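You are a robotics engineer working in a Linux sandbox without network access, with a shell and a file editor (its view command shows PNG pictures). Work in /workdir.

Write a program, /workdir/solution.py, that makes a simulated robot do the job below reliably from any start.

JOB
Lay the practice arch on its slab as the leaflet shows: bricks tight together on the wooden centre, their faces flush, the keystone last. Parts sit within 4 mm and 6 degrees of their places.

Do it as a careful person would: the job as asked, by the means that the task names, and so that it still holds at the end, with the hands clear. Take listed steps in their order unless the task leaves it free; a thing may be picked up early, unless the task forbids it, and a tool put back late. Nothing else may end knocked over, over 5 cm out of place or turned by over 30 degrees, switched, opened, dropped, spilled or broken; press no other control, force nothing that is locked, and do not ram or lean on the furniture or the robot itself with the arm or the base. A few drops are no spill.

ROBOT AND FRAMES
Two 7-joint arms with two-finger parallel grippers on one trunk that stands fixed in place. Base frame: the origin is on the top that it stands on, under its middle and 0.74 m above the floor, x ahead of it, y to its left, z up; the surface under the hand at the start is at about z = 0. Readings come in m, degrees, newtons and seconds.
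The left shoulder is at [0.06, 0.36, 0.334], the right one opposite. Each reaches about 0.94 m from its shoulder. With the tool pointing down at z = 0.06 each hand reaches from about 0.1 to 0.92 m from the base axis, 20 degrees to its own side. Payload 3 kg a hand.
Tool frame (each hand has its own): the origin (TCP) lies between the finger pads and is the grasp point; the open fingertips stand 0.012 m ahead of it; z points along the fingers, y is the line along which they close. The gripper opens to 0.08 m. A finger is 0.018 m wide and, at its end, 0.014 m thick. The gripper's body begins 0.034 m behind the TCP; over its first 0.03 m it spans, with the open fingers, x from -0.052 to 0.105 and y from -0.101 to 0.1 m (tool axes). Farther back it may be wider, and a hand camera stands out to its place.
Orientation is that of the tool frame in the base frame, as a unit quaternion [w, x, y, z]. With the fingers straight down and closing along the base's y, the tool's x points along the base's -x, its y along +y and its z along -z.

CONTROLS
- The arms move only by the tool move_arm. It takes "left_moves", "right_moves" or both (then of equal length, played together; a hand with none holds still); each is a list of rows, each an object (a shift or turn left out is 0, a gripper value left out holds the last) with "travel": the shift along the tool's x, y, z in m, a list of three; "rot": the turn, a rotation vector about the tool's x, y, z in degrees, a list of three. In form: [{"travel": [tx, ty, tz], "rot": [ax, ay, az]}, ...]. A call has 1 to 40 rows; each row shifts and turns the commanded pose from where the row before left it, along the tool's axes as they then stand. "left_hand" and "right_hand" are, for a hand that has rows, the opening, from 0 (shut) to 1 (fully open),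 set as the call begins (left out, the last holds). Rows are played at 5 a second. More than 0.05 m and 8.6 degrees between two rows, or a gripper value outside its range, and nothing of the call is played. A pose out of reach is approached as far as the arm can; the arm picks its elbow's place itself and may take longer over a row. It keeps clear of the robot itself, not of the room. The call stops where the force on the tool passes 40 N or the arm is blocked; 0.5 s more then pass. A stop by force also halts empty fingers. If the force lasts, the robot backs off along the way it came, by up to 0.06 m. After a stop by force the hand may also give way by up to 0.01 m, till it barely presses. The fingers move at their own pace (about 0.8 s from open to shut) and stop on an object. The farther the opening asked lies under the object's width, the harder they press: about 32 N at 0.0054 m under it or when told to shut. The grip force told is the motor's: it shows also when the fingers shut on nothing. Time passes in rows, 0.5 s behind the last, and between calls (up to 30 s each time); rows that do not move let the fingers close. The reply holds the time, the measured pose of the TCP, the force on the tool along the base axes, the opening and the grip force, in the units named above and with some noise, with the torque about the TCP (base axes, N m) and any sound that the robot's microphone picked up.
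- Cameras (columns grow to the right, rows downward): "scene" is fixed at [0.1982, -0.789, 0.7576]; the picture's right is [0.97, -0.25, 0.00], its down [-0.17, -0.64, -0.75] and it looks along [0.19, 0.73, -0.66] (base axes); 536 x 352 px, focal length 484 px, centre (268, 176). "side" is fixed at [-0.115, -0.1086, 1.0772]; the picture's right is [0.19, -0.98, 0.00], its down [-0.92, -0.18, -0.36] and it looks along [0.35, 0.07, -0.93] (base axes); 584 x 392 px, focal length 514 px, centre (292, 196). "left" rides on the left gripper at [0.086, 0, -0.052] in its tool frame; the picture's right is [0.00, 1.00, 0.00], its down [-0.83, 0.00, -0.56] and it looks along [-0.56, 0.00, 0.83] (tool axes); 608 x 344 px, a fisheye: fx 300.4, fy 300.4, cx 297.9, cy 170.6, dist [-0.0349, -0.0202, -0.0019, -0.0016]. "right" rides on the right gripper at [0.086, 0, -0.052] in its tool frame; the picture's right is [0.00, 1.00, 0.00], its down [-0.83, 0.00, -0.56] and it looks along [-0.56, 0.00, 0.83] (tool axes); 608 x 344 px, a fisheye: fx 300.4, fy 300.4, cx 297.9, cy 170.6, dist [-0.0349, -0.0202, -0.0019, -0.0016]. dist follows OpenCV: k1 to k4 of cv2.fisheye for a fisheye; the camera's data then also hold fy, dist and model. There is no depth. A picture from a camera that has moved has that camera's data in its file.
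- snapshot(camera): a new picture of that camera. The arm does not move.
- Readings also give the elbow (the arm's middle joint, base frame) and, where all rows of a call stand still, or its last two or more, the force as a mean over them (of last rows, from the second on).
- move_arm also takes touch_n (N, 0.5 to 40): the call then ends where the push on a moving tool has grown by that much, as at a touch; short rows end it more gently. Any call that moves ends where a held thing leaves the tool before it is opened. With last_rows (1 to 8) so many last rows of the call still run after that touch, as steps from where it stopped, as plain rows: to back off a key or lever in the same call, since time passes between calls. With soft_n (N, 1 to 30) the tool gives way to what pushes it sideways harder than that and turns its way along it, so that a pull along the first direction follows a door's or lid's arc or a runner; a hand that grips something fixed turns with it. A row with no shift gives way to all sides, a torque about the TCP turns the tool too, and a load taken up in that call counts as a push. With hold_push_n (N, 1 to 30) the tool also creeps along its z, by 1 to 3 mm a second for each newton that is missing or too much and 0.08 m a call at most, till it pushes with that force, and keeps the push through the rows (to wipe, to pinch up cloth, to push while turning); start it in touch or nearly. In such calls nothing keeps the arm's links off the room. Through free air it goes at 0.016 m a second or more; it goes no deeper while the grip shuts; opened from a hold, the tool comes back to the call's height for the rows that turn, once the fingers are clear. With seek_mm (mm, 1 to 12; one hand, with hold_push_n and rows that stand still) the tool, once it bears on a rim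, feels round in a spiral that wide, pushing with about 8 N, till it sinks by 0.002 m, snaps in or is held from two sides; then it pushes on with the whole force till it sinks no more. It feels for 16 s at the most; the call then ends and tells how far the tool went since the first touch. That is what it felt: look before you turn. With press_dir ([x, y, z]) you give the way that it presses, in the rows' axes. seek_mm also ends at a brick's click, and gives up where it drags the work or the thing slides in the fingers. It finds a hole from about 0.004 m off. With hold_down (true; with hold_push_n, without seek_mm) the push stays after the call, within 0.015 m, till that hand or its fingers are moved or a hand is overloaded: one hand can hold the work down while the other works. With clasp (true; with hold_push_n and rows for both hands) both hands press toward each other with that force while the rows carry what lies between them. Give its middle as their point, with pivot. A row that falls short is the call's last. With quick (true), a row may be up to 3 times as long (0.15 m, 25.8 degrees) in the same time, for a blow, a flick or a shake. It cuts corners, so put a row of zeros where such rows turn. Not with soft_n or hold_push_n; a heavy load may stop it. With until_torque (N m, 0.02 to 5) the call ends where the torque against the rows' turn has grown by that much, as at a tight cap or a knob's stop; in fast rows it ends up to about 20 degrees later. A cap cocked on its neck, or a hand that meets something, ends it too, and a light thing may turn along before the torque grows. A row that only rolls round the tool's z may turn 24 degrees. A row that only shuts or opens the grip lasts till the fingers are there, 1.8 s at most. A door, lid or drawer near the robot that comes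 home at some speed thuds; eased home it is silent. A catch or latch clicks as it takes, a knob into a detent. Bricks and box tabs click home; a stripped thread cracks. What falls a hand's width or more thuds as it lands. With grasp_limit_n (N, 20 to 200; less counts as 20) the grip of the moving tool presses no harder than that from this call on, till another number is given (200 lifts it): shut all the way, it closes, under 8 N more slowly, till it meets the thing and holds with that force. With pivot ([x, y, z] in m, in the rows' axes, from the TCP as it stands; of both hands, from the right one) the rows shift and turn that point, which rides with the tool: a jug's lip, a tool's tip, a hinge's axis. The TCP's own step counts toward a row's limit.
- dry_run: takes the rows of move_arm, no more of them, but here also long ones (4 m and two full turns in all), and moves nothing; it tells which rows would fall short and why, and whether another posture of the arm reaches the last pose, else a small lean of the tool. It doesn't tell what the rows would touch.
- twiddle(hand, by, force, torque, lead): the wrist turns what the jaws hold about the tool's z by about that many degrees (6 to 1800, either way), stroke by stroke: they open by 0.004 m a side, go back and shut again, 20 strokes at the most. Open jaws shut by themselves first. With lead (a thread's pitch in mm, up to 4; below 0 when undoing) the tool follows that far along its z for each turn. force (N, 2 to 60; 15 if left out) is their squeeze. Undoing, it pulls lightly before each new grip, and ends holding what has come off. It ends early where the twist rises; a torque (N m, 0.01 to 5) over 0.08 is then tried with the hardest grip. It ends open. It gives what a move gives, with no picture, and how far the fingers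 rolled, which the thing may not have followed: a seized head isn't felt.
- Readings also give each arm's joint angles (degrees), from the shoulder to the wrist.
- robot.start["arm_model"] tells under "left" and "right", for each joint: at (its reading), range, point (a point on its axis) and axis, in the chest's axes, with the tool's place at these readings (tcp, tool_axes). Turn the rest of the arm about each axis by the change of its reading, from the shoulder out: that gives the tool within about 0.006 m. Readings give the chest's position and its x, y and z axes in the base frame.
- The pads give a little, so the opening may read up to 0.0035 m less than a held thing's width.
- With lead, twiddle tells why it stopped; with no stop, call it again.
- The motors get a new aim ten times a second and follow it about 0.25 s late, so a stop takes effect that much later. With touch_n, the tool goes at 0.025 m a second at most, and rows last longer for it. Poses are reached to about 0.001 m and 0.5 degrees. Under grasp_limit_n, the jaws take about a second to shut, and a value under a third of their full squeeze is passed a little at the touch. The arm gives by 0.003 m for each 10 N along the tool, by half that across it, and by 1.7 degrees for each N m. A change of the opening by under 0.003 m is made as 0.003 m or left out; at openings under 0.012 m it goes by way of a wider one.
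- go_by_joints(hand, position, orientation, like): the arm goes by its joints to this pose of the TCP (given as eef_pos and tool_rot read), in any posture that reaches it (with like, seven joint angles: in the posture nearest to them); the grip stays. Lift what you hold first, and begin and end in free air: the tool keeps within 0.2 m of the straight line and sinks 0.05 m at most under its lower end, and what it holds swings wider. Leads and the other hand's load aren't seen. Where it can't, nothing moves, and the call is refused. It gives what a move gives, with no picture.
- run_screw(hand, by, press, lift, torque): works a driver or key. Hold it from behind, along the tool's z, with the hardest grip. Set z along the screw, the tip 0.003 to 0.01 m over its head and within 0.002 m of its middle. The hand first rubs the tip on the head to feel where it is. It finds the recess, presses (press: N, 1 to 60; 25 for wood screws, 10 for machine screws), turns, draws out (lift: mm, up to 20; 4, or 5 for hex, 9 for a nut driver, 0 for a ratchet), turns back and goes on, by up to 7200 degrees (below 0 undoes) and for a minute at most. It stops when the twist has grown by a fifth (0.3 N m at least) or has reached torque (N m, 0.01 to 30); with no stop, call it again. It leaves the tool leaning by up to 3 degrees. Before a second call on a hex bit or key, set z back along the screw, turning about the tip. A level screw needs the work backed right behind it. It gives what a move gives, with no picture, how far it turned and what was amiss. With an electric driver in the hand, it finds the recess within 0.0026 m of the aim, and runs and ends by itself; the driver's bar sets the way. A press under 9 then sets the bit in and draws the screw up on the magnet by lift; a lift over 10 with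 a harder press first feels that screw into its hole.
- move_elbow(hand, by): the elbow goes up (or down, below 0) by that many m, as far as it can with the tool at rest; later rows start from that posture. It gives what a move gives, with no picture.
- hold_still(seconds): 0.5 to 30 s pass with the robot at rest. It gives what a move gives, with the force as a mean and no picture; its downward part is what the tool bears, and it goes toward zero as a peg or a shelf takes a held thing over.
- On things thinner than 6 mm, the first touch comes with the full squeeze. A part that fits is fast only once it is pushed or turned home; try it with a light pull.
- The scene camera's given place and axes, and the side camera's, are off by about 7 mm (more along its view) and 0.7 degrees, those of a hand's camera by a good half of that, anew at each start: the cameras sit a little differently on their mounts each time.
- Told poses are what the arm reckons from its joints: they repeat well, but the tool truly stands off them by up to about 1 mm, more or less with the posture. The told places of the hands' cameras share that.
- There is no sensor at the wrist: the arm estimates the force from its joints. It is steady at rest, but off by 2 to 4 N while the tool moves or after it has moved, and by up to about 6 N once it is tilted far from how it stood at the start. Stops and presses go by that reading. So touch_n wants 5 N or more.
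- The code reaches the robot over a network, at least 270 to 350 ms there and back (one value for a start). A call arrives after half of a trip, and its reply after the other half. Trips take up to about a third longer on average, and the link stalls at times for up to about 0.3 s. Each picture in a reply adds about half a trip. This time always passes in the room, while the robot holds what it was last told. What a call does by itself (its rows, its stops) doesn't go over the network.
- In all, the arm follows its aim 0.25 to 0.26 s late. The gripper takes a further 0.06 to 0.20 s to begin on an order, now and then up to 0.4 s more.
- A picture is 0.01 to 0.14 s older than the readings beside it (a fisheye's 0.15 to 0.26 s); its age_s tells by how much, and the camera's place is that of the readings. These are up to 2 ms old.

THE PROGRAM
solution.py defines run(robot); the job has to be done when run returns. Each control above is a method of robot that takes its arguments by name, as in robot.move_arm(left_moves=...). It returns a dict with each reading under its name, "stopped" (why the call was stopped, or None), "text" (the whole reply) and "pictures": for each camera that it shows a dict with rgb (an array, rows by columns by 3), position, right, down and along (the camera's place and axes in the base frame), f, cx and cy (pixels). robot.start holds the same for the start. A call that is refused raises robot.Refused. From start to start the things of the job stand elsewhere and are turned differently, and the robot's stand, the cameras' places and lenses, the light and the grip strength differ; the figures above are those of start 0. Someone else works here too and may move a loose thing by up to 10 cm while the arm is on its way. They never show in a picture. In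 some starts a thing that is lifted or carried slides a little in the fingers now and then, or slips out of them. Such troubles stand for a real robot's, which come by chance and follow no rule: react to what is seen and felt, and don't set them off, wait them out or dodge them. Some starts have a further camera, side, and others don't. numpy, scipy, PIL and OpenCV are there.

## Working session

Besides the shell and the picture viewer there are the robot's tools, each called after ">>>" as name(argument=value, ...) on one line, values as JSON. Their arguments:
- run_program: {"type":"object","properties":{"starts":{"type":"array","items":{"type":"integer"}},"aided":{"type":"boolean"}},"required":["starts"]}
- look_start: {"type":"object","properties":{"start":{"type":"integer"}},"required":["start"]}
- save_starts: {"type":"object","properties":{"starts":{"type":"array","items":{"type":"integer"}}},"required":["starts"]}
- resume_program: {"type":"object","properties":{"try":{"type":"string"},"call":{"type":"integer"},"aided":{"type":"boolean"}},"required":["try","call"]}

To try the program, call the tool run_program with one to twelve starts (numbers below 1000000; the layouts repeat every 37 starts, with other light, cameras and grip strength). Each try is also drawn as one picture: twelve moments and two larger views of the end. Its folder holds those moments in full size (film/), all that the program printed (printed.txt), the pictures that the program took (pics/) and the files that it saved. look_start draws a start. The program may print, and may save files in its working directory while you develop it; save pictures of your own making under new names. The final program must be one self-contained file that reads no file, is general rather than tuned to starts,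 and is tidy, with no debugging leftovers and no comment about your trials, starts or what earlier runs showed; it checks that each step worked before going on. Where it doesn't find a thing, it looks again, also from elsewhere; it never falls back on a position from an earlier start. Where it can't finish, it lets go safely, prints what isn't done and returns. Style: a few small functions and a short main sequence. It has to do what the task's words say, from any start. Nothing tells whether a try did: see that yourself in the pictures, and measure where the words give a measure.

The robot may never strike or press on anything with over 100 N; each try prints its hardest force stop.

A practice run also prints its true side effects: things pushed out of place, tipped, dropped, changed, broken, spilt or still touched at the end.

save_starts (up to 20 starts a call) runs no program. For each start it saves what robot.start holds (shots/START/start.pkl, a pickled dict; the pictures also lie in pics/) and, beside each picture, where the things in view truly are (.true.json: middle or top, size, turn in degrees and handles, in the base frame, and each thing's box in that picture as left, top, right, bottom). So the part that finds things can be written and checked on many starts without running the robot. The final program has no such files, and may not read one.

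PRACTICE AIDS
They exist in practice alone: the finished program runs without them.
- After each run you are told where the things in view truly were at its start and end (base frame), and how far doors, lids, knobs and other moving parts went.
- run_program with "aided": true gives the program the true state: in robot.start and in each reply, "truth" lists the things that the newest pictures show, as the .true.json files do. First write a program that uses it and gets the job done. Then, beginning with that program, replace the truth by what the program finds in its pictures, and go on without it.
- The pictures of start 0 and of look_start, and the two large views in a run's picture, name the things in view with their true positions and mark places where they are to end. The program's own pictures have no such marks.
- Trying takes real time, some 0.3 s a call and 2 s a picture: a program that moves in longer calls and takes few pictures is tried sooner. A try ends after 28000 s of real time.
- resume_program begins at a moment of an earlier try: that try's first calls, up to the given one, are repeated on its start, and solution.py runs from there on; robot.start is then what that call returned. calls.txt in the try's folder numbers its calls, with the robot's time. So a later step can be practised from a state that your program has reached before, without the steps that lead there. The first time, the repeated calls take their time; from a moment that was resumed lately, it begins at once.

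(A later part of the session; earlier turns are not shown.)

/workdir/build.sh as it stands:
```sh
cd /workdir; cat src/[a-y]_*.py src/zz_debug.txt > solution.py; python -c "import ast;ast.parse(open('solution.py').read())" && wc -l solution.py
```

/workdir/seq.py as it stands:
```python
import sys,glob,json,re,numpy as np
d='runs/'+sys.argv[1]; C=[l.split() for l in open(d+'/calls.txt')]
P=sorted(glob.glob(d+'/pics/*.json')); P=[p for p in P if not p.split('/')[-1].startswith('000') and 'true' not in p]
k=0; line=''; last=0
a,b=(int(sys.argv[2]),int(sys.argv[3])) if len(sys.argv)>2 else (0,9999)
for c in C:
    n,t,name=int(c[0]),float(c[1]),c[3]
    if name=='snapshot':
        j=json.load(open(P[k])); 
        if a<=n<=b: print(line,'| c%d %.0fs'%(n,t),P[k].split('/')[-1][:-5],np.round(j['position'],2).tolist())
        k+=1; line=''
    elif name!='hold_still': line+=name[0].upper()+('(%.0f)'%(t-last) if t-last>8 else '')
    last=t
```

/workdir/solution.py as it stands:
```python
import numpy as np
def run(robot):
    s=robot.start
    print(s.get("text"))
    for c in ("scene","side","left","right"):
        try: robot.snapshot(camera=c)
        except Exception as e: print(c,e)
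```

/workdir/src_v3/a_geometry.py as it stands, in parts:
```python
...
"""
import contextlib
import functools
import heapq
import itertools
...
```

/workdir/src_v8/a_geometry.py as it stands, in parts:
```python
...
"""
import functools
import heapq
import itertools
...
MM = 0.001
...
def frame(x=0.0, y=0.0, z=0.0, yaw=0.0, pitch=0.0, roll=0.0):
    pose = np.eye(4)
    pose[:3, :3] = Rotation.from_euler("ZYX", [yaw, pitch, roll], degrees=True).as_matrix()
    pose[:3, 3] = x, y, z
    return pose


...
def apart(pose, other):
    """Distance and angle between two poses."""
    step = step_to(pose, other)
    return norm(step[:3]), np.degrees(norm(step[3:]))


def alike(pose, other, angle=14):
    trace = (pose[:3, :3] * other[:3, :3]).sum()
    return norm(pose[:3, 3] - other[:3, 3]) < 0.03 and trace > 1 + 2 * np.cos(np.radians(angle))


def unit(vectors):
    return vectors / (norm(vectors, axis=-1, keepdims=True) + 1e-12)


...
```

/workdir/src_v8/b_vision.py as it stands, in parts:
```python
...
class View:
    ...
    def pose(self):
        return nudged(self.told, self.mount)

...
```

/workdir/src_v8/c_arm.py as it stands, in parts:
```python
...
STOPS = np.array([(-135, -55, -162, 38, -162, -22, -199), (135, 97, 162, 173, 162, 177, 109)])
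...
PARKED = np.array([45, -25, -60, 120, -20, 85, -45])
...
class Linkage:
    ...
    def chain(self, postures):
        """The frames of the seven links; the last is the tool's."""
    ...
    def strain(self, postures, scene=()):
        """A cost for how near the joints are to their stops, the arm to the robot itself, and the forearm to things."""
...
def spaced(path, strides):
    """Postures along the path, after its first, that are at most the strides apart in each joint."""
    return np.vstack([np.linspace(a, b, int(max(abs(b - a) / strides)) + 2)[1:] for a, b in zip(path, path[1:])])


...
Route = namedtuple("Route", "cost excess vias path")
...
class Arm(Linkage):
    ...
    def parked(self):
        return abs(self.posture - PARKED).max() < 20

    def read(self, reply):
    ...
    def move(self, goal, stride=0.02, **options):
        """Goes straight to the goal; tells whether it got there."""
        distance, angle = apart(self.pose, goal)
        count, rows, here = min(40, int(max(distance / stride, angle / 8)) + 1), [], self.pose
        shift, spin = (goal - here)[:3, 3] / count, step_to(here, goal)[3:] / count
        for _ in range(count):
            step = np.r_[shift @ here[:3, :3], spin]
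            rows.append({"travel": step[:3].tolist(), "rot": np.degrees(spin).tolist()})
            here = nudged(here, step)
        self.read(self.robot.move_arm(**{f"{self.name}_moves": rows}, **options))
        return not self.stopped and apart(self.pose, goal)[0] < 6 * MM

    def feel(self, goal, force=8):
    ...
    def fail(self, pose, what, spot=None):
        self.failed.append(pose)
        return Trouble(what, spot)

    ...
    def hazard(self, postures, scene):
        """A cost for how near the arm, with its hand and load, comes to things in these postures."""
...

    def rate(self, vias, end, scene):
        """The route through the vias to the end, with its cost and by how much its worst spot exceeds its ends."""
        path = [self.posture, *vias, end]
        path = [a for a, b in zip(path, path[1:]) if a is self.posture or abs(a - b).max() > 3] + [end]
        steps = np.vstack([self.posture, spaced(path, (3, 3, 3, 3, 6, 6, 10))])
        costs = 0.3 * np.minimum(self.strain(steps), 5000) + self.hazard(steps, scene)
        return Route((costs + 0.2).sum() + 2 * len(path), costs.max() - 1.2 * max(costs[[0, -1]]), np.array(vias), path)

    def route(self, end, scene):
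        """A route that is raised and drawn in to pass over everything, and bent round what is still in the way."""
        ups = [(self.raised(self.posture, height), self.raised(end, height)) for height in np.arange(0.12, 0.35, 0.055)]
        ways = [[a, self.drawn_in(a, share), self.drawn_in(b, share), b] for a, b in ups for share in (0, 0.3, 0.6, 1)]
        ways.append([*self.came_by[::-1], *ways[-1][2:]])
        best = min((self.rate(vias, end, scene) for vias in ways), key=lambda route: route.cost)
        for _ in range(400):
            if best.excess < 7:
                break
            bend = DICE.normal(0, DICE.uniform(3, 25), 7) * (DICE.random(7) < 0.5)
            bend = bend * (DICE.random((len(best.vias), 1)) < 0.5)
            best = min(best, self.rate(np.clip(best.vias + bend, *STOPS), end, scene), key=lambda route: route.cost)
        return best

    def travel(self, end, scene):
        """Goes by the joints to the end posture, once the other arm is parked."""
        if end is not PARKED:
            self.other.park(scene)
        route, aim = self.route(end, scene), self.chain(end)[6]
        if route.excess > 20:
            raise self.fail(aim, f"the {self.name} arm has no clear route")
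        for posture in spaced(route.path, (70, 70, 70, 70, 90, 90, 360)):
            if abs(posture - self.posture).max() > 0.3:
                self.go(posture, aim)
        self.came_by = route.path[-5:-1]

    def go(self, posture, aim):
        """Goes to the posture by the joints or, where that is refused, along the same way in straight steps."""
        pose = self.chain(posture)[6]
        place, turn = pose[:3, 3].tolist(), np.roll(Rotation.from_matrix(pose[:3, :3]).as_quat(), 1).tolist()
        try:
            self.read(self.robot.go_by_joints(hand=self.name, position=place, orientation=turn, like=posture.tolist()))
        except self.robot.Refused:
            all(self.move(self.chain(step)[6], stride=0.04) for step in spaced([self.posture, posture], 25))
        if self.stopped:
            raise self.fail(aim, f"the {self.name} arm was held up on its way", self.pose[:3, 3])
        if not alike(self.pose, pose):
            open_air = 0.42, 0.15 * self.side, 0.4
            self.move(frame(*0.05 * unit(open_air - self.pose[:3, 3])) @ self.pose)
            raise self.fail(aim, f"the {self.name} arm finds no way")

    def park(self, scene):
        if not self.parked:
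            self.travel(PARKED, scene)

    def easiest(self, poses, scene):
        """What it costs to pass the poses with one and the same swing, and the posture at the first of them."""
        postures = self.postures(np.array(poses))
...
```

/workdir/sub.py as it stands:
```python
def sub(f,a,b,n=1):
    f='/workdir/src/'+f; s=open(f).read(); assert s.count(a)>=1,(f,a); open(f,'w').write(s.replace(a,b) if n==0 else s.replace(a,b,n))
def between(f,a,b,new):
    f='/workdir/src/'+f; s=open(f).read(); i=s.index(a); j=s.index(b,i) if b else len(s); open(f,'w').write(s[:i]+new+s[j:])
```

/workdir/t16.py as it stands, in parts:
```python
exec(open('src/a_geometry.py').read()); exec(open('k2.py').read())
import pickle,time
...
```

>>> resume_program(try="026_start97", call=123)

```text
start 97: the program ran to its end; ended at 250 s after 4 calls; force stops 0; side effects: arch pier1 is still touched; picture: runs/028_start97/film.png
truly, at the start (base frame, m): arch slab middle [0.362, -0.525, 0.045], turned -90.0 degrees; arch centre middle [0.18, -0.524, 0.034], turned 47.0 degrees; pier brick middle [0.445, -0.287, 0.017], turned -163.0 degrees; skewback middle [0.228, -0.187, 0.019], turned -151.0 degrees; pier brick middle [0.139, -0.837, 0.017], turned 98.0 degrees; skewback middle [0.473, -0.857, 0.019], turned 164.0 degrees; arch brick middle [0.475, -0.447, 0.028], turned -98.0 degrees; arch brick middle [0.237, -0.4, 0.028], turned -81.0 degrees; arch brick middle [0.396, -0.202, 0.028], turned -7.0 degrees; arch brick middle [0.486, -0.723, 0.028], turned 69.0 degrees; arch brick middle [0.164, -0.66, 0.028], turned 178.0 degrees; arch brick middle [0.408, -0.76, 0.028], turned -173.0 degrees; keystone middle [0.242, -0.706, 0.036], turned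 -148.0 degrees; mould wall middle [0.467, 0.09, 0.025], turned 92.0 degrees; wing nut middle [0.372, 0.005, 0.012], turned -10.0 degrees; leaflet middle [0.641, 0.215, 0.133], turned -90.0 degrees
truly, at the end (base frame, m): arch slab middle [0.362, -0.525, 0.045], turned -90.0 degrees; arch centre middle [0.361, -0.524, 0.061], turned 90.0 degrees; pier brick middle [0.445, -0.287, 0.017], turned -163.0 degrees; skewback middle [0.228, -0.187, 0.019], turned -151.0 degrees; pier brick middle [0.387, -0.54, 0.111], turned -87.0 degrees; skewback middle [0.473, -0.857, 0.019], turned 164.0 degrees; arch brick middle [0.475, -0.447, 0.028], turned -98.0 degrees; arch brick middle [0.237, -0.4, 0.028], turned -81.0 degrees; arch brick middle [0.396, -0.202, 0.028], turned -7.0 degrees; arch brick middle [0.486, -0.723, 0.028], turned 69.0 degrees; arch brick middle [0.164, -0.66, 0.028], turned 178.0 degrees; arch brick middle [0.408, -0.76, 0.028], turned -173.0 degrees; keystone middle [0.242, -0.706, 0.036], turned -148.0 degrees; leaflet middle [0.632, -0.527, 0.133], turned -91.0 degrees; cell cover middle [0.464, 0.515, 0.02], turned -93.0 degrees; cell cover middle [0.372, 0.518, 0.02], turned -89.0 degrees
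time: 248.1
left_eef_pos: [0.4756, 0.549, 0.3876]
left_tool_rot: [-0.075, 0.327, 0.94, -0.057]
left_wrist_force: [-1.9, -0.2, -0.2]
left_moment: [-0.07, -0.18, 0.09]
left_width: 0.08
left_grasp_force: 0.0
left_joint angles: [42.1, -23.3, -58.0, 120.3, -18.6, 84.3, -46.3]
left_elbow: [0.0441, 0.4689, 0.642]
right_eef_pos: [0.3891, -0.5481, 0.1211]
right_tool_rot: [-0.023, 0.729, -0.673, -0.125]
right_wrist_force: [0.9, -1.1, 35.7]
right_moment: [-0.24, 0.15, -0.04]
right_width: 0.0458
right_grasp_force: 33.4
right_joint angles: [70.5, -9.8, -104.2, 150.7, -6.8, 41.0, -121.6]
right_elbow: [0.1109, -0.4561, 0.6422]
right joints allow a turn about the tool's z of: [250.0, -120.0]
chest position: [-0.0002, 0.0004, 0.3339]
chest axes: [[1.0, 0.0, 0.0005], [0.0, 1.0, -0.0006], [-0.0005, 0.0006, 1.0]]
```

```bash
cd /workdir && cat > exp7.txt <<'E'


_go, _mv, _ING = Arm.go, Arm.move, []


def _logged_go(arm, posture, aim):
    steps = np.vstack([arm.posture, spaced([arm.posture, posture], 5)])
    _say("GO", arm.name, "from", arm.posture.round().astype(int), "to", posture.round().astype(int), "z", arm.chain(steps)[::max(1, len(steps) // 8), 6, 2, 3].round(3))
    _ING.append(1)
    try:
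        _go(arm, posture, aim)
    finally:
        _ING.pop()


def _logged_move(arm, goal, *a, **k):
    ok = _mv(arm, goal, *a, **k)
    if _ING:
        _say("  step", goal[:3, 3].round(3), "at", arm.pose[:3, 3].round(3), "off", np.round(apart(arm.pose, goal), 3), arm.posture.round().astype(int))
    return ok


Arm.go, Arm.move = _logged_go, _logged_move
_co2 = carry_out


def carry_out(site, p):
    if p.part.kind == "skewback" and p.place or _STATE["n"] > 260:
        raise RuntimeError("dev abort: enough")
    _co2(site, p)
E
sh build.sh; cat exp7.txt >> solution.py
```

```text
1738 solution.py
```

>>> run_program(starts=[76,97], aided=true)

```text
start 76: the program ran to its end; ended at 564 s after 290 calls; force stops 2, the hardest at 40 N; side effects: none; picture: runs/029_start76/film.png
truly, at the start (base frame, m): arch slab middle [0.352, -0.032, 0.045], turned -91.0 degrees; arch centre middle [0.465, -0.028, 0.034], turned -83.0 degrees; pier brick middle [0.421, 0.258, 0.017], turned -49.0 degrees; skewback middle [0.188, 0.274, 0.019], turned 51.0 degrees; pier brick middle [0.143, -0.218, 0.017], turned 157.0 degrees; skewback middle [0.475, -0.201, 0.019], turned 26.0 degrees; arch brick middle [0.336, 0.21, 0.028], turned -15.0 degrees; arch brick middle [0.45, 0.155, 0.028], turned -9.0 degrees; arch brick middle [0.208, 0.023, 0.028], turned 110.0 degrees; arch brick middle [0.214, -0.072, 0.028], turned 51.0 degrees; arch brick middle [0.382, -0.445, 0.028], turned -64.0 degrees; arch brick middle [0.31, -0.364, 0.028], turned 105.0 degrees; keystone middle [0.659, -0.205, 0.036], turned -59.0 degrees; leaflet middle [0.63, 0.083, 0.133], turned -90.0 degrees; filling collar middle [0.377, 0.41, 0.01], turned 0.0 degrees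; wing nut middle [0.372, 0.505, 0.012], turned -10.0 degrees
truly, at the end (base frame, m): arch slab middle [0.352, -0.033, 0.045], turned -91.0 degrees; arch centre middle [0.352, -0.035, 0.061], turned -91.0 degrees; pier brick middle [0.351, -0.154, 0.044], turned -91.0 degrees; skewback middle [0.188, 0.274, 0.019], turned 51.0 degrees; pier brick middle [0.353, 0.089, 0.044], turned 89.0 degrees; skewback middle [0.475, -0.201, 0.019], turned 26.0 degrees; arch brick middle [0.303, 0.221, 0.016], turned -20.0 degrees; arch brick middle [0.45, 0.155, 0.028], turned -9.0 degrees; arch brick middle [0.208, 0.023, 0.028], turned 110.0 degrees; arch brick middle [0.198, 0.126, 0.028], turned 40.0 degrees; arch brick middle [0.382, -0.445, 0.028], turned -64.0 degrees; arch brick middle [0.31, -0.364, 0.028], turned 105.0 degrees; keystone middle [0.659, -0.205, 0.036], turned -59.0 degrees; leaflet middle [0.63, 0.083, 0.133], turned -90.0 degrees; filling collar middle [0.377, 0.41, 0.01], turned 0.0 degrees
CRASH RuntimeError('dev abort: enough')
3 troubles: the left arm was held up on its way; the pier is not held as planned

start 97: the program ran to its end; ended at 371 s after 197 calls; force stops 1, the hardest at 41 N; side effects: none; picture: runs/029_start97/film.png
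truly, at the start (base frame, m): arch slab middle [0.362, -0.525, 0.045], turned -90.0 degrees; arch centre middle [0.18, -0.524, 0.034], turned 47.0 degrees; pier brick middle [0.445, -0.287, 0.017], turned -163.0 degrees; skewback middle [0.228, -0.187, 0.019], turned -151.0 degrees; pier brick middle [0.139, -0.837, 0.017], turned 98.0 degrees; skewback middle [0.473, -0.857, 0.019], turned 164.0 degrees; arch brick middle [0.475, -0.447, 0.028], turned -98.0 degrees; arch brick middle [0.237, -0.4, 0.028], turned -81.0 degrees; arch brick middle [0.396, -0.202, 0.028], turned -7.0 degrees; arch brick middle [0.486, -0.723, 0.028], turned 69.0 degrees; arch brick middle [0.164, -0.66, 0.028], turned 178.0 degrees; arch brick middle [0.408, -0.76, 0.028], turned -173.0 degrees; keystone middle [0.242, -0.706, 0.036], turned -148.0 degrees; mould wall middle [0.467, 0.09, 0.025], turned 92.0 degrees; wing nut middle [0.372, 0.005, 0.012], turned -10.0 degrees; leaflet middle [0.641, 0.215, 0.133], turned -90.0 degrees
truly, at the end (base frame, m): arch slab middle [0.362, -0.525, 0.045], turned -90.0 degrees; arch centre middle [0.362, -0.526, 0.061], turned 90.0 degrees; pier brick middle [0.362, -0.647, 0.044], turned -90.0 degrees; skewback middle [0.228, -0.187, 0.019], turned -151.0 degrees; pier brick middle [0.362, -0.405, 0.044], turned 90.0 degrees; skewback middle [0.473, -0.857, 0.019], turned 164.0 degrees; arch brick middle [0.475, -0.447, 0.028], turned -98.0 degrees; arch brick middle [0.237, -0.4, 0.028], turned -81.0 degrees; arch brick middle [0.396, -0.202, 0.028], turned -7.0 degrees; arch brick middle [0.486, -0.723, 0.028], turned 69.0 degrees; arch brick middle [0.164, -0.66, 0.028], turned 178.0 degrees; arch brick middle [0.408, -0.76,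 0.028], turned -173.0 degrees; keystone middle [0.242, -0.706, 0.036], turned -148.0 degrees; leaflet middle [0.632, -0.527, 0.133], turned -91.0 degrees; cell cover middle [0.464, 0.515, 0.02], turned -93.0 degrees; cell cover middle [0.372, 0.518, 0.02], turned -89.0 degrees
CRASH RuntimeError('dev abort: enough')
1 troubles: the right arm was held up on its way
```

```bash
cd /workdir; for s in 97 76; do echo == $s; n=$(grep -n "held up" runs/029_start$s/log.txt | head -1 | cut -d: -f1); sed -n "$((n-24)),$((n))p" runs/029_start$s/log.txt | sed 's/  */ /g' | cut -c1-260; done
```

```text
== 97
 218.8 c107 v23 mv right F [0.9, -0.2, 0.3] w 0.0458 33.8 q [-82 29 1 128 -1 40 1]
 221.7 c110 v24 truth pier brick [0.139, -0.838, 0.068] 98.0 0
 221.7 c110 v24 refit pier (0.0 -0.5 0.2 | 0.1 0.5 -0.2) rating 0.83 vis 139 z 52.5
 221.7 c110 v24 route right 3 strain 0 hazard 0 excess -0 [ 47 -27 -77 153 -42 42 -174]
 221.7 c110 v24 GO right from [-82 21 1 129 0 46 1] to [-82 10 1 129 0 58 1] z [0.082 0.113 0.144 0.175]
 223.8 c111 v24 GO right from [-81 10 0 128 0 58 1] to [-18 -9 -38 141 -21 50 -87] z [0.175 0.185 0.195 0.204 0.213 0.221 0.228 0.234 0.238 0.24 ]
 226.9 c112 v24 GO right from [-18 -9 -37 141 -21 50 -86] to [ 47 -27 -77 153 -42 42 -174] z [0.24 0.24 0.238 0.234 0.228 0.22 0.21 0.198 0.185 0.171]
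 231.3 c115 v25 truth pier brick [0.416, -0.526, 0.16] -1.0 16
 231.3 c115 v25 refit pier (-0.1 0.0 -0.2 | 0.2 -0.5 0.0) rating 0.70 vis 139 z 144.1
 231.3 c115 v25 refit slab (-0.4 -0.6 -0.2 | 0.0 0.0 0.1) rating 0.68 vis 496 z 0.6
 231.3 c115 v25 route right 4 strain 3 hazard 5 excess -1 [ 55 40 -81 153 64 27 -172]
 231.3 c115 v25 GO right from [ 46 -27 -76 153 -41 42 -175] to [ 33 -44 -50 143 -33 73 -176] z [0.171 0.19 0.212 0.235 0.26 0.286 0.314 0.342]
 234.0 c116 v25 GO right from [ 33 -44 -49 143 -33 72 -177] to [ 55 6 -87 145 3 67 -169] z [0.341 0.309 0.279 0.252 0.228 0.208 0.191 0.177 0.167 0.161 0.158]
 236.7 c117 v25 GO right from [ 54 2 -85 145 -1 66 -166] to [ 78 55 -124 148 38 60 -163] z [0.158 0.158 0.16 0.167 0.177 0.19 0.207 0.228 0.252 0.28 0.311 0.344]
 236.7 c118 v25 NOTE refused go_by_joints it found no way there; nothing moved [ 78 55 -124 148 38 60 -163]
 238.5 c119 v25 step [ 0.323 -0.589 0.173] at [ 0.323 -0.59 0.173] off [0. 0.549] [ 36 -12 -75 146 -18 66 -140]
 240.1 c120 v25 step [ 0.329 -0.633 0.236] at [ 0.329 -0.632 0.236] off [0. 0.57] [ 18 -25 -58 146 -34 67 -116]
 241.8 c121 v25 step [ 0.354 -0.647 0.344] at [ 0.354 -0.647 0.344] off [0. 0.34] [ 7 -40 -42 147 -45 65 -99]
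 241.8 c121 v25 GO right from [ 7 -40 -42 147 -45 65 -99] to [ 55 40 -81 153 64 27 -172] z [0.345 0.296 0.252 0.214 0.18 0.15 0.125 0.107 0.097 0.097 0.11 0.134]
 241.8 c122 v25 NOTE refused go_by_joints it found no way there; nothing moved [ 55 40 -81 153 64 27 -172]
 243.9 c123 v25 step [ 0.387 -0.577 0.244] at [ 0.387 -0.577 0.244] off [0.001 0.499] [ 23 -28 -55 148 -28 59 -109]
 245.5 c124 v25 step [ 0.393 -0.538 0.167] at [ 0.393 -0.537 0.168] off [0.001 0.212] [ 41 -16 -73 149 -11 51 -120]
 247.2 c125 v25 STOP right stopped in row 2 (right hand): the force on the tool passed its limit at 41 N (the readings are from after the stop); the commanded pose is now the measured one [-1.4, -0.5, 3.0] w 0.0458 []
 247.2 c125 v25 step [ 0.385 -0.543 0.113] at [ 0.391 -0.547 0.124] off [0.013 1.076] [ 69 -10 -102 150 -6 42 -123]
 247.2 c125 v25 TROUBLE the right arm was held up on its way
== 76
 395.5 c200 v42 refit slab (0.6 0.6 -0.1 | 0.0 0.0 0.0) rating 0.69 vis 302 z 0.6
 395.5 c200 v42 route left 4 strain 4 hazard 5 excess -1 [ -55 45 89 151 -66 51 -184]
 395.5 c200 v42 GO left from [ 12 -8 56 151 12 34 57] to [ 19 -27 46 145 23 56 48] z [0.171 0.191 0.213 0.236 0.261 0.286]
 397.8 c201 v42 GO left from [ 20 -26 45 145 22 56 48] to [-26 13 82 146 -12 64 -72] z [0.286 0.252 0.222 0.197 0.177 0.162 0.151 0.145 0.143]
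 397.8 c202 v42 NOTE refused go_by_joints it found no way there; nothing moved [-26 13 82 146 -12 64 -72]
 399.8 c203 v42 step [0.241 0.003 0.231] at [0.241 0.002 0.231] off [0.001 0.715] [ 19 -16 44 146 12 57 27]
 401.4 c204 v42 step [0.244 0.03 0.19 ] at [0.244 0.031 0.19 ] off [0.001 0.64 ] [ 20 -7 42 145 3 59 4]
 403.2 c205 v42 step [0.242 0.053 0.162] at [0.242 0.052 0.162] off [0.001 0.389] [ 20 -1 40 146 0 61 -23]
 404.9 c206 v42 step [0.237 0.068 0.146] at [0.238 0.068 0.146] off [0.001 0.42 ] [ 20 2 39 146 -2 63 -51]
 406.5 c207 v42 step [0.235 0.075 0.144] at [0.235 0.074 0.143] off [0.001 0.208] [ 19 2 39 146 0 63 -82]
 406.5 c207 v42 GO left from [ 19 2 39 146 0 63 -82] to [ -70 53 118 147 -47 72 -192] z [0.144 0.126 0.115 0.109 0.11 0.116 0.129 0.148 0.173 0.205 0.243 0.287]
 406.5 c208 v42 NOTE refused go_by_joints it found no way there; nothing moved [ -70 53 118 147 -47 72 -192]
 408.4 c209 v42 step [0.225 0.099 0.113] at [0.225 0.1 0.113] off [0.001 0.386] [ 18 9 39 147 -5 64 -108]
 410.1 c210 v42 step [0.22 0.1 0.112] at [0.22 0.101 0.112] off [0.001 0.241] [ 15 9 42 147 -4 64 -139]
 411.7 c211 v42 step [0.236 0.086 0.14 ] at [0.236 0.086 0.14 ] off [0.001 0.354] [ 12 1 44 148 3 62 -174]
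 413.4 c212 v42 step [0.283 0.077 0.198] at [0.283 0.077 0.197] off [0.001 0.495] [ 25 -11 26 150 9 58 -209]
 415.2 c213 v42 step [0.35 0.097 0.287] at [0.349 0.097 0.287] off [0.001 0.334] [ 87 -33 -43 150 -26 58 -209]
 415.2 c213 v42 GO left from [ 87 -33 -43 150 -26 58 -209] to [ -55 45 89 151 -66 51 -184] z [0.287 0.274 0.244 0.201 0.151 0.102 0.064 0.045 0.053 0.091]
 415.2 c214 v42 NOTE refused go_by_joints it found no way there; nothing moved [ -55 45 89 151 -66 51 -184]
 416.9 c215 v42 step [0.385 0.138 0.257] at [0.386 0.138 0.258] off [0.001 0.46 ] [ 84 -25 -42 149 -41 62 -198]
 418.1 c216 v42 step [0.397 0.177 0.19 ] at [0.397 0.178 0.19 ] off [0.001 0.328] [ 83 -9 -43 150 -45 60 -196]
 419.6 c217 v42 step [0.378 0.206 0.11 ] at [0.377 0.206 0.11 ] off [0. 0.286] [ 82 8 -42 151 -38 50 -202]
 420.9 c218 v42 STOP left stopped in row 2 (left hand): the force on the tool passed its limit at 40 N (the readings are from after the stop); the commanded pose is now the measured one [-0.5, -1.8, 0.0] w 0.0459 []
 420.9 c218 v42 step [0.337 0.198 0.053] at [0.354 0.201 0.078] off [0.03 3.588] [ 82 12 -41 153 -30 44 -208]
 420.9 c218 v42 TROUBLE the left arm was held up on its way
```

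```bash
cd /workdir && n=$(grep -n "held up" runs/029_start76/log.txt | head -1 | cut -d: -f1); sed -n "$((n+1)),\$p" runs/029_start76/log.txt | grep -v "truth\|refit\|  mv" | sed 's/  */ /g' | cut -c1-200 | head -60; grep -c "refused" runs/025_*/log.txt; grep -h "NOTE posture" runs/025_*/log.txt runs/029_*/log.txt | wc -l
```

```text
 422.3 c219 v42 route left 6 strain 8 hazard 711 excess -377 [ 7 -30 20 159 0 44 -127]
 422.3 c219 v42 GO left from [ 82 12 -41 153 -30 44 -208] to [ 80 25 2 118 -1 37 -37] z [0.078 0.079 0.081 0.083 0.085 0.089 0.094 0.101 0.111]
 424.4 c220 v42 STOP left stopped (left hand): the force on the tool passed its limit at 40 N (the readings are from after the stop); the commanded pose is now the measured one [-0.4, -0.7, -1.3] w 0.
 424.4 c220 v42 TROUBLE the left arm was held up on its way
 425.9 c221 v42 route left 5 strain inf hazard 207 excess -376 [ -6 -29 39 155 11 45 -128]
 425.9 c221 v42 GO left from [ 76 16 -32 145 -14 49 -205] to [ 76 8 -33 145 -18 56 -199] z [0.08 0.1 0.12]
 427.3 c222 v42 GO left from [ 76 8 -33 145 -18 56 -199] to [ 66 3 -23 141 -12 57 -199] z [0.12 0.133 0.149 0.167]
 428.6 c223 v42 GO left from [ 64 3 -20 140 -12 57 -199] to [ 7 -23 27 147 7 50 -128] z [0.166 0.184 0.203 0.223 0.243 0.261 0.278 0.291]
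 431.3 c224 v42 GO left from [ 9 -23 25 147 6 49 -128] to [ -6 -29 39 155 11 45 -128] z [0.296 0.289 0.281 0.273 0.263]
 434.1 c227 v43 route left 3 strain 0 hazard 0 excess -0 [ 0 -12 77 144 -34 77 -27]
 434.1 c227 v43 GO left from [ -6 -29 39 154 11 45 -129] to [ 0 -12 77 144 -34 77 -27] z [0.263 0.251 0.24 0.232 0.225 0.221 0.218 0.218 0.219 0.223 0.228]
 439.6 c230 v44 route left 3 strain 0 hazard 0 excess -0 [ 18 32 43 102 -27 112 13]
 439.6 c230 v44 GO left from [ 2 -11 75 144 -34 78 -26] to [ 18 32 43 102 -27 112 13] z [0.231 0.243 0.252 0.259 0.263 0.263 0.26 0.254 0.244 0.232]
 443.9 c233 v45 RELEASED centre (1.0 0.1 0.3 | -0.2 -0.6 -0.3) ('centre', 0) [ 0.74 161. ] 0.95 True
 443.9 c233 v45 RELEASED brick (-0.1 -0.2 0.4 | 0.1 0.2 0.2) ('brick', 3) [ 0.18 91. ] 0.05 False
 443.9 c233 v45 RELEASED brick (-0.1 -0.5 0.1 | 0.1 -0.1 -0.2) ('brick', 2) [ 0.2 131. ] 0.05 False
 443.9 c233 v45 RELEASED brick (0.3 -0.3 0.2 | 0.1 -0.2 -0.2) ('brick', 1) [ 0.22 150. ] 0.04 False
 443.9 c233 v45 RELEASED brick (0.6 0.4 0.0 | 0.0 -0.2 -0.3) ('brick', -1) [ 0.16 118. ] 0.04 False
 443.9 c233 v45 found [('brick', array([0.303, 0.221, 0.016]), array([-1. , -0. , 0.1]))] gone ['brick'] missing []
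 443.9 c233 v45 PLAN left pier [0.36 0.05 0.217] -> [ 0.199 -0.121 0. ] None cost 0.5 grasp [ 4. -1. 31.] lean/pitch [-0. -0.] x AXISy rest 4 skew 0
 443.9 c233 v45 route left 4 strain 0 hazard 1 excess -0 [ 74 20 0 136 0 24 -6]
 443.9 c233 v45 GO left from [ 17 32 44 102 -28 112 14] to [ 74 0 0 135 0 45 -6] z [0.232 0.222 0.214 0.207 0.201 0.197 0.195 0.194 0.194 0.197 0.201 0.206
 0.213 0.221 0.231]
 476.6 c234 v45 GO left from [ 65 0 9 135 0 45 -6] to [ 74 20 0 136 0 24 -6] z [0.231 0.202 0.171 0.141 0.111 0.081]
 479.5 c237 v46 TROUBLE the pier is not held as planned
 479.5 c237 v46 PLAN left pier [ 0.204 -0.15 0.055] -> [ 0.199 -0.071 0. ] None cost 5.0 grasp [ 4. -1. 37.] lean/pitch [ -0. -51.] x AXISy rest 4 skew 0
 479.5 c237 v46 route left 4 strain 0 hazard 4 excess -1 [ 65 38 11 104 -9 90 1]
 479.5 c237 v46 GO left from [ 72 20 2 136 -1 24 -5] to [ 72 0 2 135 0 45 -6] z [0.08 0.11 0.14 0.171 0.201 0.231]
 482.6 c238 v46 GO left from [ 70 0 4 135 0 45 -6] to [ 64 24 12 103 -7 105 -1] z [0.231 0.226 0.221 0.218 0.215 0.214 0.213 0.214 0.215 0.218 0.221 0.225
 0.23 ]
 485.0 c239 v46 GO left from [ 66 24 9 103 -6 105 -2] to [ 65 38 11 104 -9 90 1] z [0.23 0.182 0.134 0.087]
 496.4 c247 v48 PLAN left pier [ 0.198 -0.071 0. ] -> [0.353 0.089 0.026] ('pier', -1) cost 7.6 grasp [ 4. 0. 31.] lean/pitch [0. 8.] x AXISy rest 0 skew 0
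 498.6 c248 v48 route left 4 strain 2 hazard 0 excess -1 [ -17 34 79 148 -65 34 -144]
 498.6 c248 v48 GO left from [ 68 51 10 78 -10 104 1] to [ 67 37 12 75 -9 122 -1] z [0.096 0.143 0.191 0.238 0.286]
 500.1 c249 v48 GO left from [ 67 37 12 75 -9 122 -1] to [ 13 40 64 110 -27 90 -78] z [0.286 0.259 0.236 0.217 0.203 0.192 0.186 0.184 0.187]
 502.9 c250 v48 GO left from [ 13 40 64 110 -27 90 -78] to [ -42 43 116 145 -46 58 -155] z [0.187 0.193 0.203 0.215 0.229 0.245 0.26 0.275 0.288]
 505.8 c251 v48 GO left from [ -40 45 115 145 -48 59 -154] to [ -17 34 79 148 -65 34 -144] z [0.288 0.265 0.243 0.222 0.201 0.182 0.163 0.146 0.13 ]
 521.4 c262 v51 route left 3 strain 1 hazard 2 excess -1 [ -9 -15 78 150 25 36 48]
 521.4 c262 v51 GO left from [ -2 38 64 143 -74 31 -137] to [ -24 33 91 147 -55 39 -150] z [0.081 0.099 0.116 0.132 0.147 0.162 0.175]
 523.9 c263 v51 GO left from [ -24 34 91 147 -56 39 -149] to [ -9 -15 78 150 25 36 48] z [0.175 0.162 0.153 0.147 0.145 0.146 0.15 0.158 0.169]
 523.9 c264 v51 NOTE refused go_by_joints it found no way there; nothing moved [ -9 -15 78 150 25 36 48]
 525.9 c265 v51 step [ 0.195 -0.059 0.162] at [ 0.195 -0.06 0.162] off [0.001 0.486] [ -22 28 89 147 -46 39 -125]
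 527.7 c266 v51 step [ 0.195 -0.049 0.153] at [ 0.195 -0.049 0.153] off [0. 0.421] [ -20 22 87 148 -36 39 -100]
 529.6 c267 v51 step [ 0.197 -0.04 0.147] at [ 0.197 -0.04 0.148] off [0.001 0.226] [-19 14 87 148 -24 37 -77]
 531.5 c268 v51 step [ 0.202 -0.034 0.145] at [ 0.201 -0.033 0.144] off [0.001 0.261] [-16 8 84 149 -13 37 -53]
 533.5 c269 v51 step [ 0.208 -0.029 0.146] at [ 0.208 -0.03 0.147] off [0.001 0.188] [-12 2 81 149 -4 37 -28]
 535.3 c270 v51 step [ 0.215 -0.028 0.15 ] at [ 0.215 -0.028 0.15 ] off [0. 0.277] [-12 -2 80 149 4 37 -1]
 537.1 c271 v51 step [ 0.223 -0.028 0.158] at [ 0.224 -0.028 0.157] off [0.001 0.571] [-11 -8 80 150 16 36 22]
 539.0 c272 v51 step [ 0.232 -0.031 0.169] at [ 0.232 -0.031 0.169] off [0. 0.404] [-10 -16 80 150 27 36 46]
 540.3 c274 v52 route left 4 strain 0 hazard 5 excess -1 [ 19 0 24 153 -11 34 -37]
 540.3 c274 v52 GO left from [-10 -16 80 150 27 37 47] to [ -8 -17 78 149 28 38 46] z [0.169 0.175]
 542.1 c275 v52 GO left from [ -7 -17 77 150 26 38 47] to [ 20 -8 24 152 -5 41 -43] z [0.176 0.182 0.187 0.19 0.191 0.191 0.189 0.185 0.181 0.175]
 545.2 c276 v52 GO left from [ 18 -8 27 152 -4 42 -43] to [ 19 0 24 153 -11 34 -37] z [0.176 0.155 0.134]
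 558.2 c286 v54 SEATED pier (-0.1 -0.5 0.6 | -0.2 -0.1 -0.0) (0, 0, 0) True
 563.8 c290 v55 RELEASED pier (1.0 -0.1 0.0 | 0.1 0.7 0.0) ('pier', -1) [ 0.74 111. ] 0.33 True
 563.8 c290 v55 CRASH Traceback (most recent call last):
 File "solution.py", line 1732, in run
 _run(proxy)
 ~~~~^^^^^^^
 File "solution.py", line 1571, in run
runs/025_start40/log.txt:4
runs/025_start43/log.txt:0
runs/025_start47/log.txt:0
runs/025_start49/log.txt:1
runs/025_start52/log.txt:0
runs/025_start58/log.txt:0
runs/025_start66/log.txt:2
runs/025_start67/log.txt:1
runs/025_start69/log.txt:1
runs/025_start70/log.txt:0
10
```

```bash
cd /workdir && grep -h "NOTE posture" runs/025_*/log.txt runs/029_*/log.txt | sed 's/  */ /g' | cut -c1-120; python - <<'E'
from sub import *
C='c_arm.py'
between(C,'    def rate(','    def route(','''    def rate(self, vias, end, scene):
        """The route through the vias to the end, with its cost and by how much it gets tighter than its ends demand."""
        path = [self.posture, *vias, end]
        path = [a for a, b in zip(path, path[1:]) if a is self.posture or abs(a - b).max() > 3] + [end]
        steps = np.vstack([self.posture, spaced(path, (3, 3, 3, 3, 6, 6, 10))])
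        costs = np.c_[0.3 * np.minimum(self.strain(np.clip(steps, *STOPS)), 5000), self.hazard(steps, scene)]
        demanded = np.maximum(np.minimum.accumulate(costs), np.minimum.accumulate(costs[::-1])[::-1])
        excess = (costs - 1.2 * demanded).max()
        return Route((costs + 0.1).sum() + 2 * len(path) + 50 * max(0, excess - 7), excess, np.array(vias), path)

''')
between(C,'    def travel(','    def park(','''    def travel(self, end, scene):
        """Goes to the end posture on a clear route, once the other arm is parked."""
        if end is not PARKED:
            self.other.park(scene)
        route, aim = self.route(end, scene), self.chain(end)[6]
        if route.excess > 20:
            raise self.fail(aim, f"the {self.name} arm has no clear route")
        for start, stop in itertools.pairwise([self.posture, *spaced(route.path, (70, 70, 70, 70, 90, 90, 360))]):
            self.follow(start, stop, scene)
            if self.stopped:
                raise self.fail(aim, f"the {self.name} arm was held up on its way", self.pose[:3, 3])
            if not alike(self.pose, self.chain(stop)[6]):
                open_air = 0.42, 0.15 * self.side, 0.4
                self.move(frame(*0.05 * unit(open_air - self.pose[:3, 3])) @ self.pose)
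                raise self.fail(aim, f"the {self.name} arm finds no way")
        self.came_by = route.path[-5:-1]

    def follow(self, start, stop, scene):
        """Goes along a leg of a route by the joints or, failing that, in straight steps through the same tool poses.

        In straight steps the arm places its elbow itself, and from there the way by the joints may not be clear.
        """
        if abs(self.posture - start).max() < 8 or self.rate([], stop, scene).excess < 3:
            pose = self.chain(stop)[6]
            place, turn = pose[:3, 3].tolist(), np.roll(Rotation.from_matrix(pose[:3, :3]).as_quat(), 1).tolist()
            with contextlib.suppress(self.robot.Refused):
                self.read(self.robot.go_by_joints(hand=self.name, position=place, orientation=turn, like=stop.tolist()))
                return
        for step in spaced([start, stop], 15):
            if not self.move(self.chain(step)[6], stride=0.04):
                return

''')
sub('a_geometry.py','import functools\n','import contextlib\nimport functools\n')
sub(C,'''        return not self.stopped and apart(self.pose, goal)[0] < 6 * MM
''','''        distance, angle = apart(self.pose, goal)
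        return not self.stopped and distance < 6 * MM and angle < 5
''')
E
sed -n '/    def rate(/,/    def park(/p' src/c_arm.py | head -5; awk 'length>120{print FILENAME":"FNR": "$0}' src/[a-e]*.py; export OMP_NUM_THREADS=1; (timeout 560 python t36.py $(seq 0 12) > o1.txt 2>&1 &) ; timeout 560 python t36.py $(seq 14 26) > o2.txt 2>&1; cat o1.txt o2.txt | sed 's/  */ /g' | cut -c1-170
```

```text
 128.4 c59 v13 NOTE posture [ 63 2 -10 142 -11 41 -34] [ 48 2 5 142 -12 40 -34]
 660.6 c378 v78 NOTE posture [ 95 4 -38 138 -11 39 -30] [ 83 4 -26 138 -13 39 -29]
 472.1 c267 v54 NOTE posture [ 0 0 66 146 0 34 71] [ 28 0 39 146 0 34 70]
 132.4 c61 v13 NOTE posture [ 89 1 -36 131 -9 62 -29] [ 74 1 -21 131 -10 62 -28]
 218.0 c105 v21 NOTE posture [-37 1 25 136 0 48 81] [-25 1 12 136 0 48 81]
 637.4 c348 v70 NOTE posture [ 45 1 24 135 -17 48 -112] [ 72 1 -3 135 -17 48 -112]
 155.6 c63 v14 NOTE posture [ 31 -1 33 137 -10 49 -123] [ 69 0 -6 137 -10 49 -123]
 806.0 c452 v93 NOTE posture [ 24 2 31 126 7 44 -38] [ 40 2 15 126 8 44 -39]
 162.7 c84 v19 NOTE posture [ 64 0 -16 116 -1 63 37] [ 35 0 14 116 -1 63 37]
 229.1 c124 v26 NOTE posture [ 72 -1 0 119 0 63 77] [ 60 -1 12 119 0 63 76]
    def rate(self, vias, end, scene):
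        """The route through the vias to the end, with its cost and by how much it gets tighter than its ends demand."""
        path = [self.posture, *vias, end]
        path = [a for a, b in zip(path, path[1:]) if a is self.posture or abs(a - b).max() > 3] + [end]
        steps = np.vstack([self.posture, spaced(path, (3, 3, 3, 3, 6, 6, 10))])
0 24 routes 58 6s cR4s8 [bL4 x r0>0]
1 18 routes 49 5s 
2 41 routes 73 7s pR9s8 [PUSH pL5 [-0.04 0.05]] [pL10s8 y r0>0] [PUSH sR6 [-0.09 -0.11]] sR7s8 [kR14s15 x r0>0]
3 19 routes 63 6s cR9s8 bR15s8t49 [bL13s8 y r0>0] bR17s15
4 21 routes 53 5s pR16s8 [bR7t50 x r0>0]
5 33 routes 69 6s cL4s8 pR16s15 [bL1 y r0>0] [kL1 y r0>0] [sR18s15t52 y r0>0]
6 22 routes 58 5s cL4s8 pL14s8 bR10s8 bR13s15 [bL4 x r0>0]
7 15 routes 54 5s sL10t40
8 22 routes 64 5s pL13 [sR15s8t41 y r0>0] [bR2 x r0>0]
9 15 routes 54 5s pL11s8 bR4s8
10 15 routes 52 4s sL8s15 bR17s15
11 18 routes 62 5s cR4s8 pL16
14 23 routes 49 5s sR7s15 bL5s15 [bL3 x r0>0] bL11s15
15 17 routes 51 5s bL10s15
16 28 routes 65 7s [sR2 y r0>0] [pL15s8t50 y r0>0] sR11s15 bR5s8 bR11s15 kL6s8
17 21 routes 59 6s cR4s8 sR32s35 bL10s15 bR11s15
18 17 routes 55 5s cL7s8 pR14s15 sR7s8
19 23 routes 49 5s [bR3 x r0>0]
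20 21 routes 67 6s cL3s8 pR13 [pR7s8 y r0>0] pR20s8 [sR14s8t41 y r0>0] bL6s8 bL12s15 kL9s15
21 17 routes 55 4s pR10s8 [pL13t40 y r0>0]
22 28 routes 71 7s cR8s15 pL14s8 [pL8t40 y r0>0] [bR4 x r0>0] [sL18s8t41 y r0>0] bR10s8
23 27 routes 57 6s [cR11t50 y r0>0] cR13 bR16s15t35 [bL13 x r0>0] bR13
24 15 routes 50 4s sL11s15
25 22 routes 65 6s cL11s8 pL9s8 pR14s8 bR7t40 [bL2 x r0>0] kL17s25
26 16 routes 58 5s bR7s8 bL13s15
```

```bash
cd /workdir && python seq.py 026_start87 30 240 | awk '{printf "%s ;; ", $0} END{print ""}' | sed 's/, /,/g; s/0\././g' | fold -w 4000
```

```text
GG | c31 56s 040_right [.42,-.55,.4] ;; G | c34 61s 044_right [.4,-.33,.45] ;; G | c37 65s 047_right [.42,-.12,.4] ;; G | c40 71s 051_right [.42,-.08,.45] ;; M(32)G | c44 108s 056_right [.5,-.13,.21] ;; M | c47 113s 060_right [.5,-.14,.15] ;; MMGGG | c54 123s 068_right [.47,.06,.33] ;; G | c57 127s 072_right [.38,.01,.33] ;; G | c60 131s 075_right [.47,-.2,.33] ;; M(21)GGG | c66 159s 082_right [.45,-.07,.2] ;; M | c69 164s 086_right [.45,-.07,.14] ;; MMM | c74 171s 092_right [.45,-.07,.15] ;; GGG | c79 179s 097_right [.21,-.1,.22] ;; G | c82 184s 101_right [.31,.11,.17] ;; M | c85 188s 104_right [.31,.11,.14] ;; MMMM | c91 195s 111_right [.3,.1,.23] ;; MGG | c96 205s 117_right [.47,-.31,.2] ;; M | c99 210s 120_right [.46,-.3,.14] ;; MMM | c104 218s 126_right [.45,-.29,.16] ;; GGG | c109 226s 131_right [.21,-.1,.22] ;; GGG | c114 233s 137_right [.41,.1,.21] ;; M | c117 237s 140_right [.41,.1,.2] ;; MMMMMM | c125 249s 149_right [.39,.1,.23] ;; MGGG | c131 258s 156_right [.59,.26,.18] ;; M | c134 264s 159_right [.58,.26,.12] ;; MMM | c139 271s 165_right [.59,.26,.14] ;; GGGG | c145 281s 171_right [.21,-.1,.22] ;; GGGGG | c152 294s 179_right [.18,.11,.19] ;; GGGGGGG | c161 312s 189_right [.15,-.08,.16] ;;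 MMM | c166 320s 195_right [.16,-.06,.21] ;; MMG | c171 327s 200_right [.26,.08,.33] ;; G | c174 331s 203_right [.15,.04,.33] ;; G | c177 335s 206_right [.31,-.09,.33] ;; M(32)GG | c182 374s 212_right [.15,-.08,.18] ;; M | c185 379s 215_right [.15,-.08,.12] ;; MMM | c190 386s 220_right [.15,-.08,.14] ;; GG | c194 392s 225_right [.21,-.1,.22] ;; GGGGGG | c202 406s 233_right [.18,.11,.19] ;; M | c205 409s 237_right [.18,.11,.18] ;; MMMMMM | c213 421s 245_right [.18,.11,.21] ;; MGGGGGGGG | c224 442s 257_right [.46,.1,.19] ;; M | c227 447s 260_right [.46,.1,.13] ;; MMM | c232 454s 266_right [.47,.09,.14] ;; GG | c236 460s 270_right [.21,-.1,.22] ;; 
```

View /workdir/runs/026_start87/film.png

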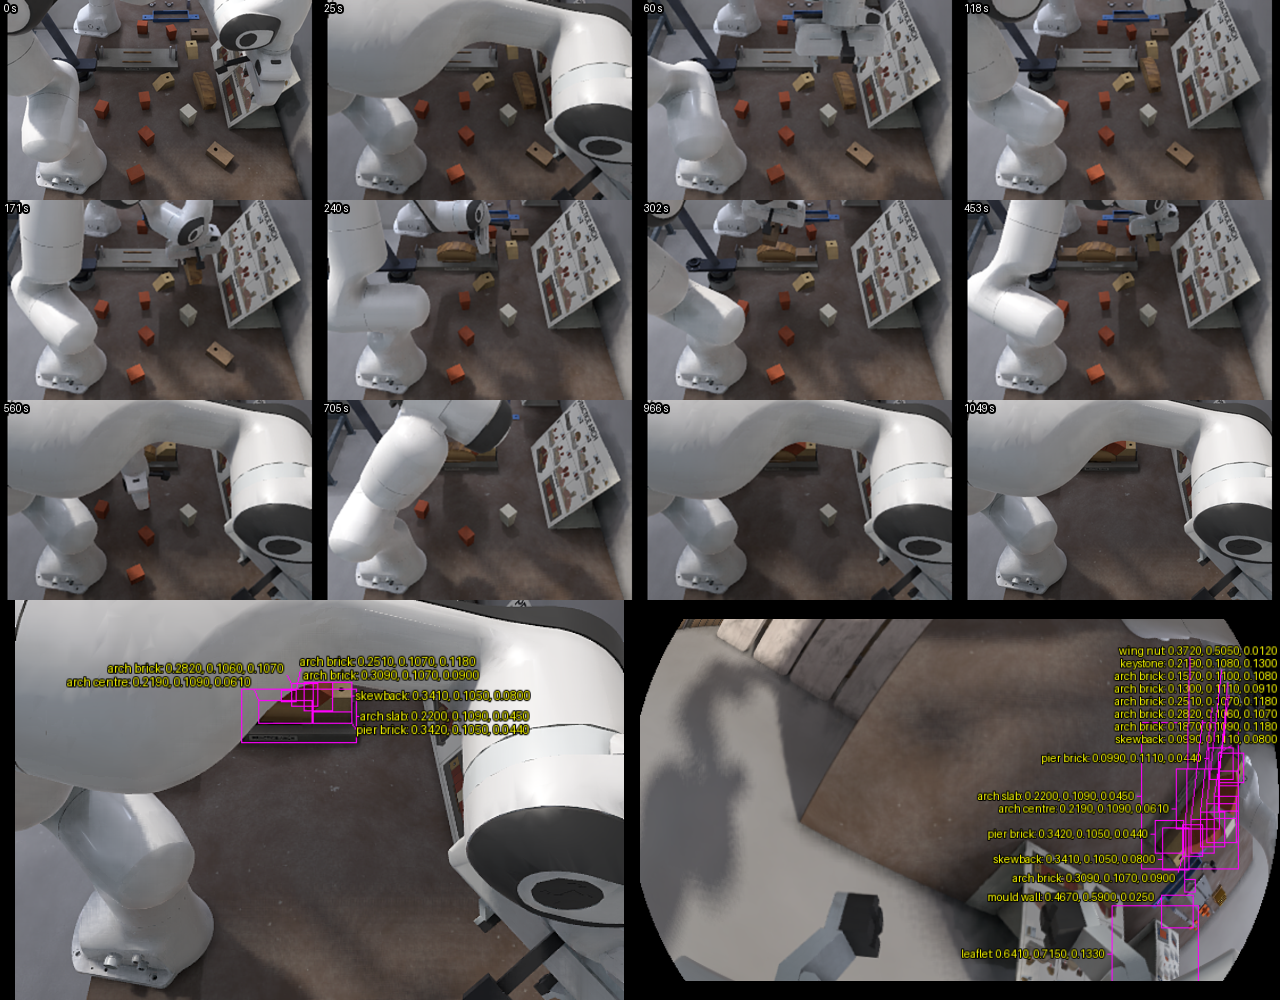

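```bash
cd /workdir && python - <<'E'
import cv2,numpy as np
I=[cv2.imread(f'runs/026_start87/pics/{n}_right.png') for n in (165,171,179,189,195,200)]
cv2.imwrite('v/a.png',np.vstack([np.hstack(I[i:i+2]) for i in (0,2,4)]))
E
```

```text
(no output)
```

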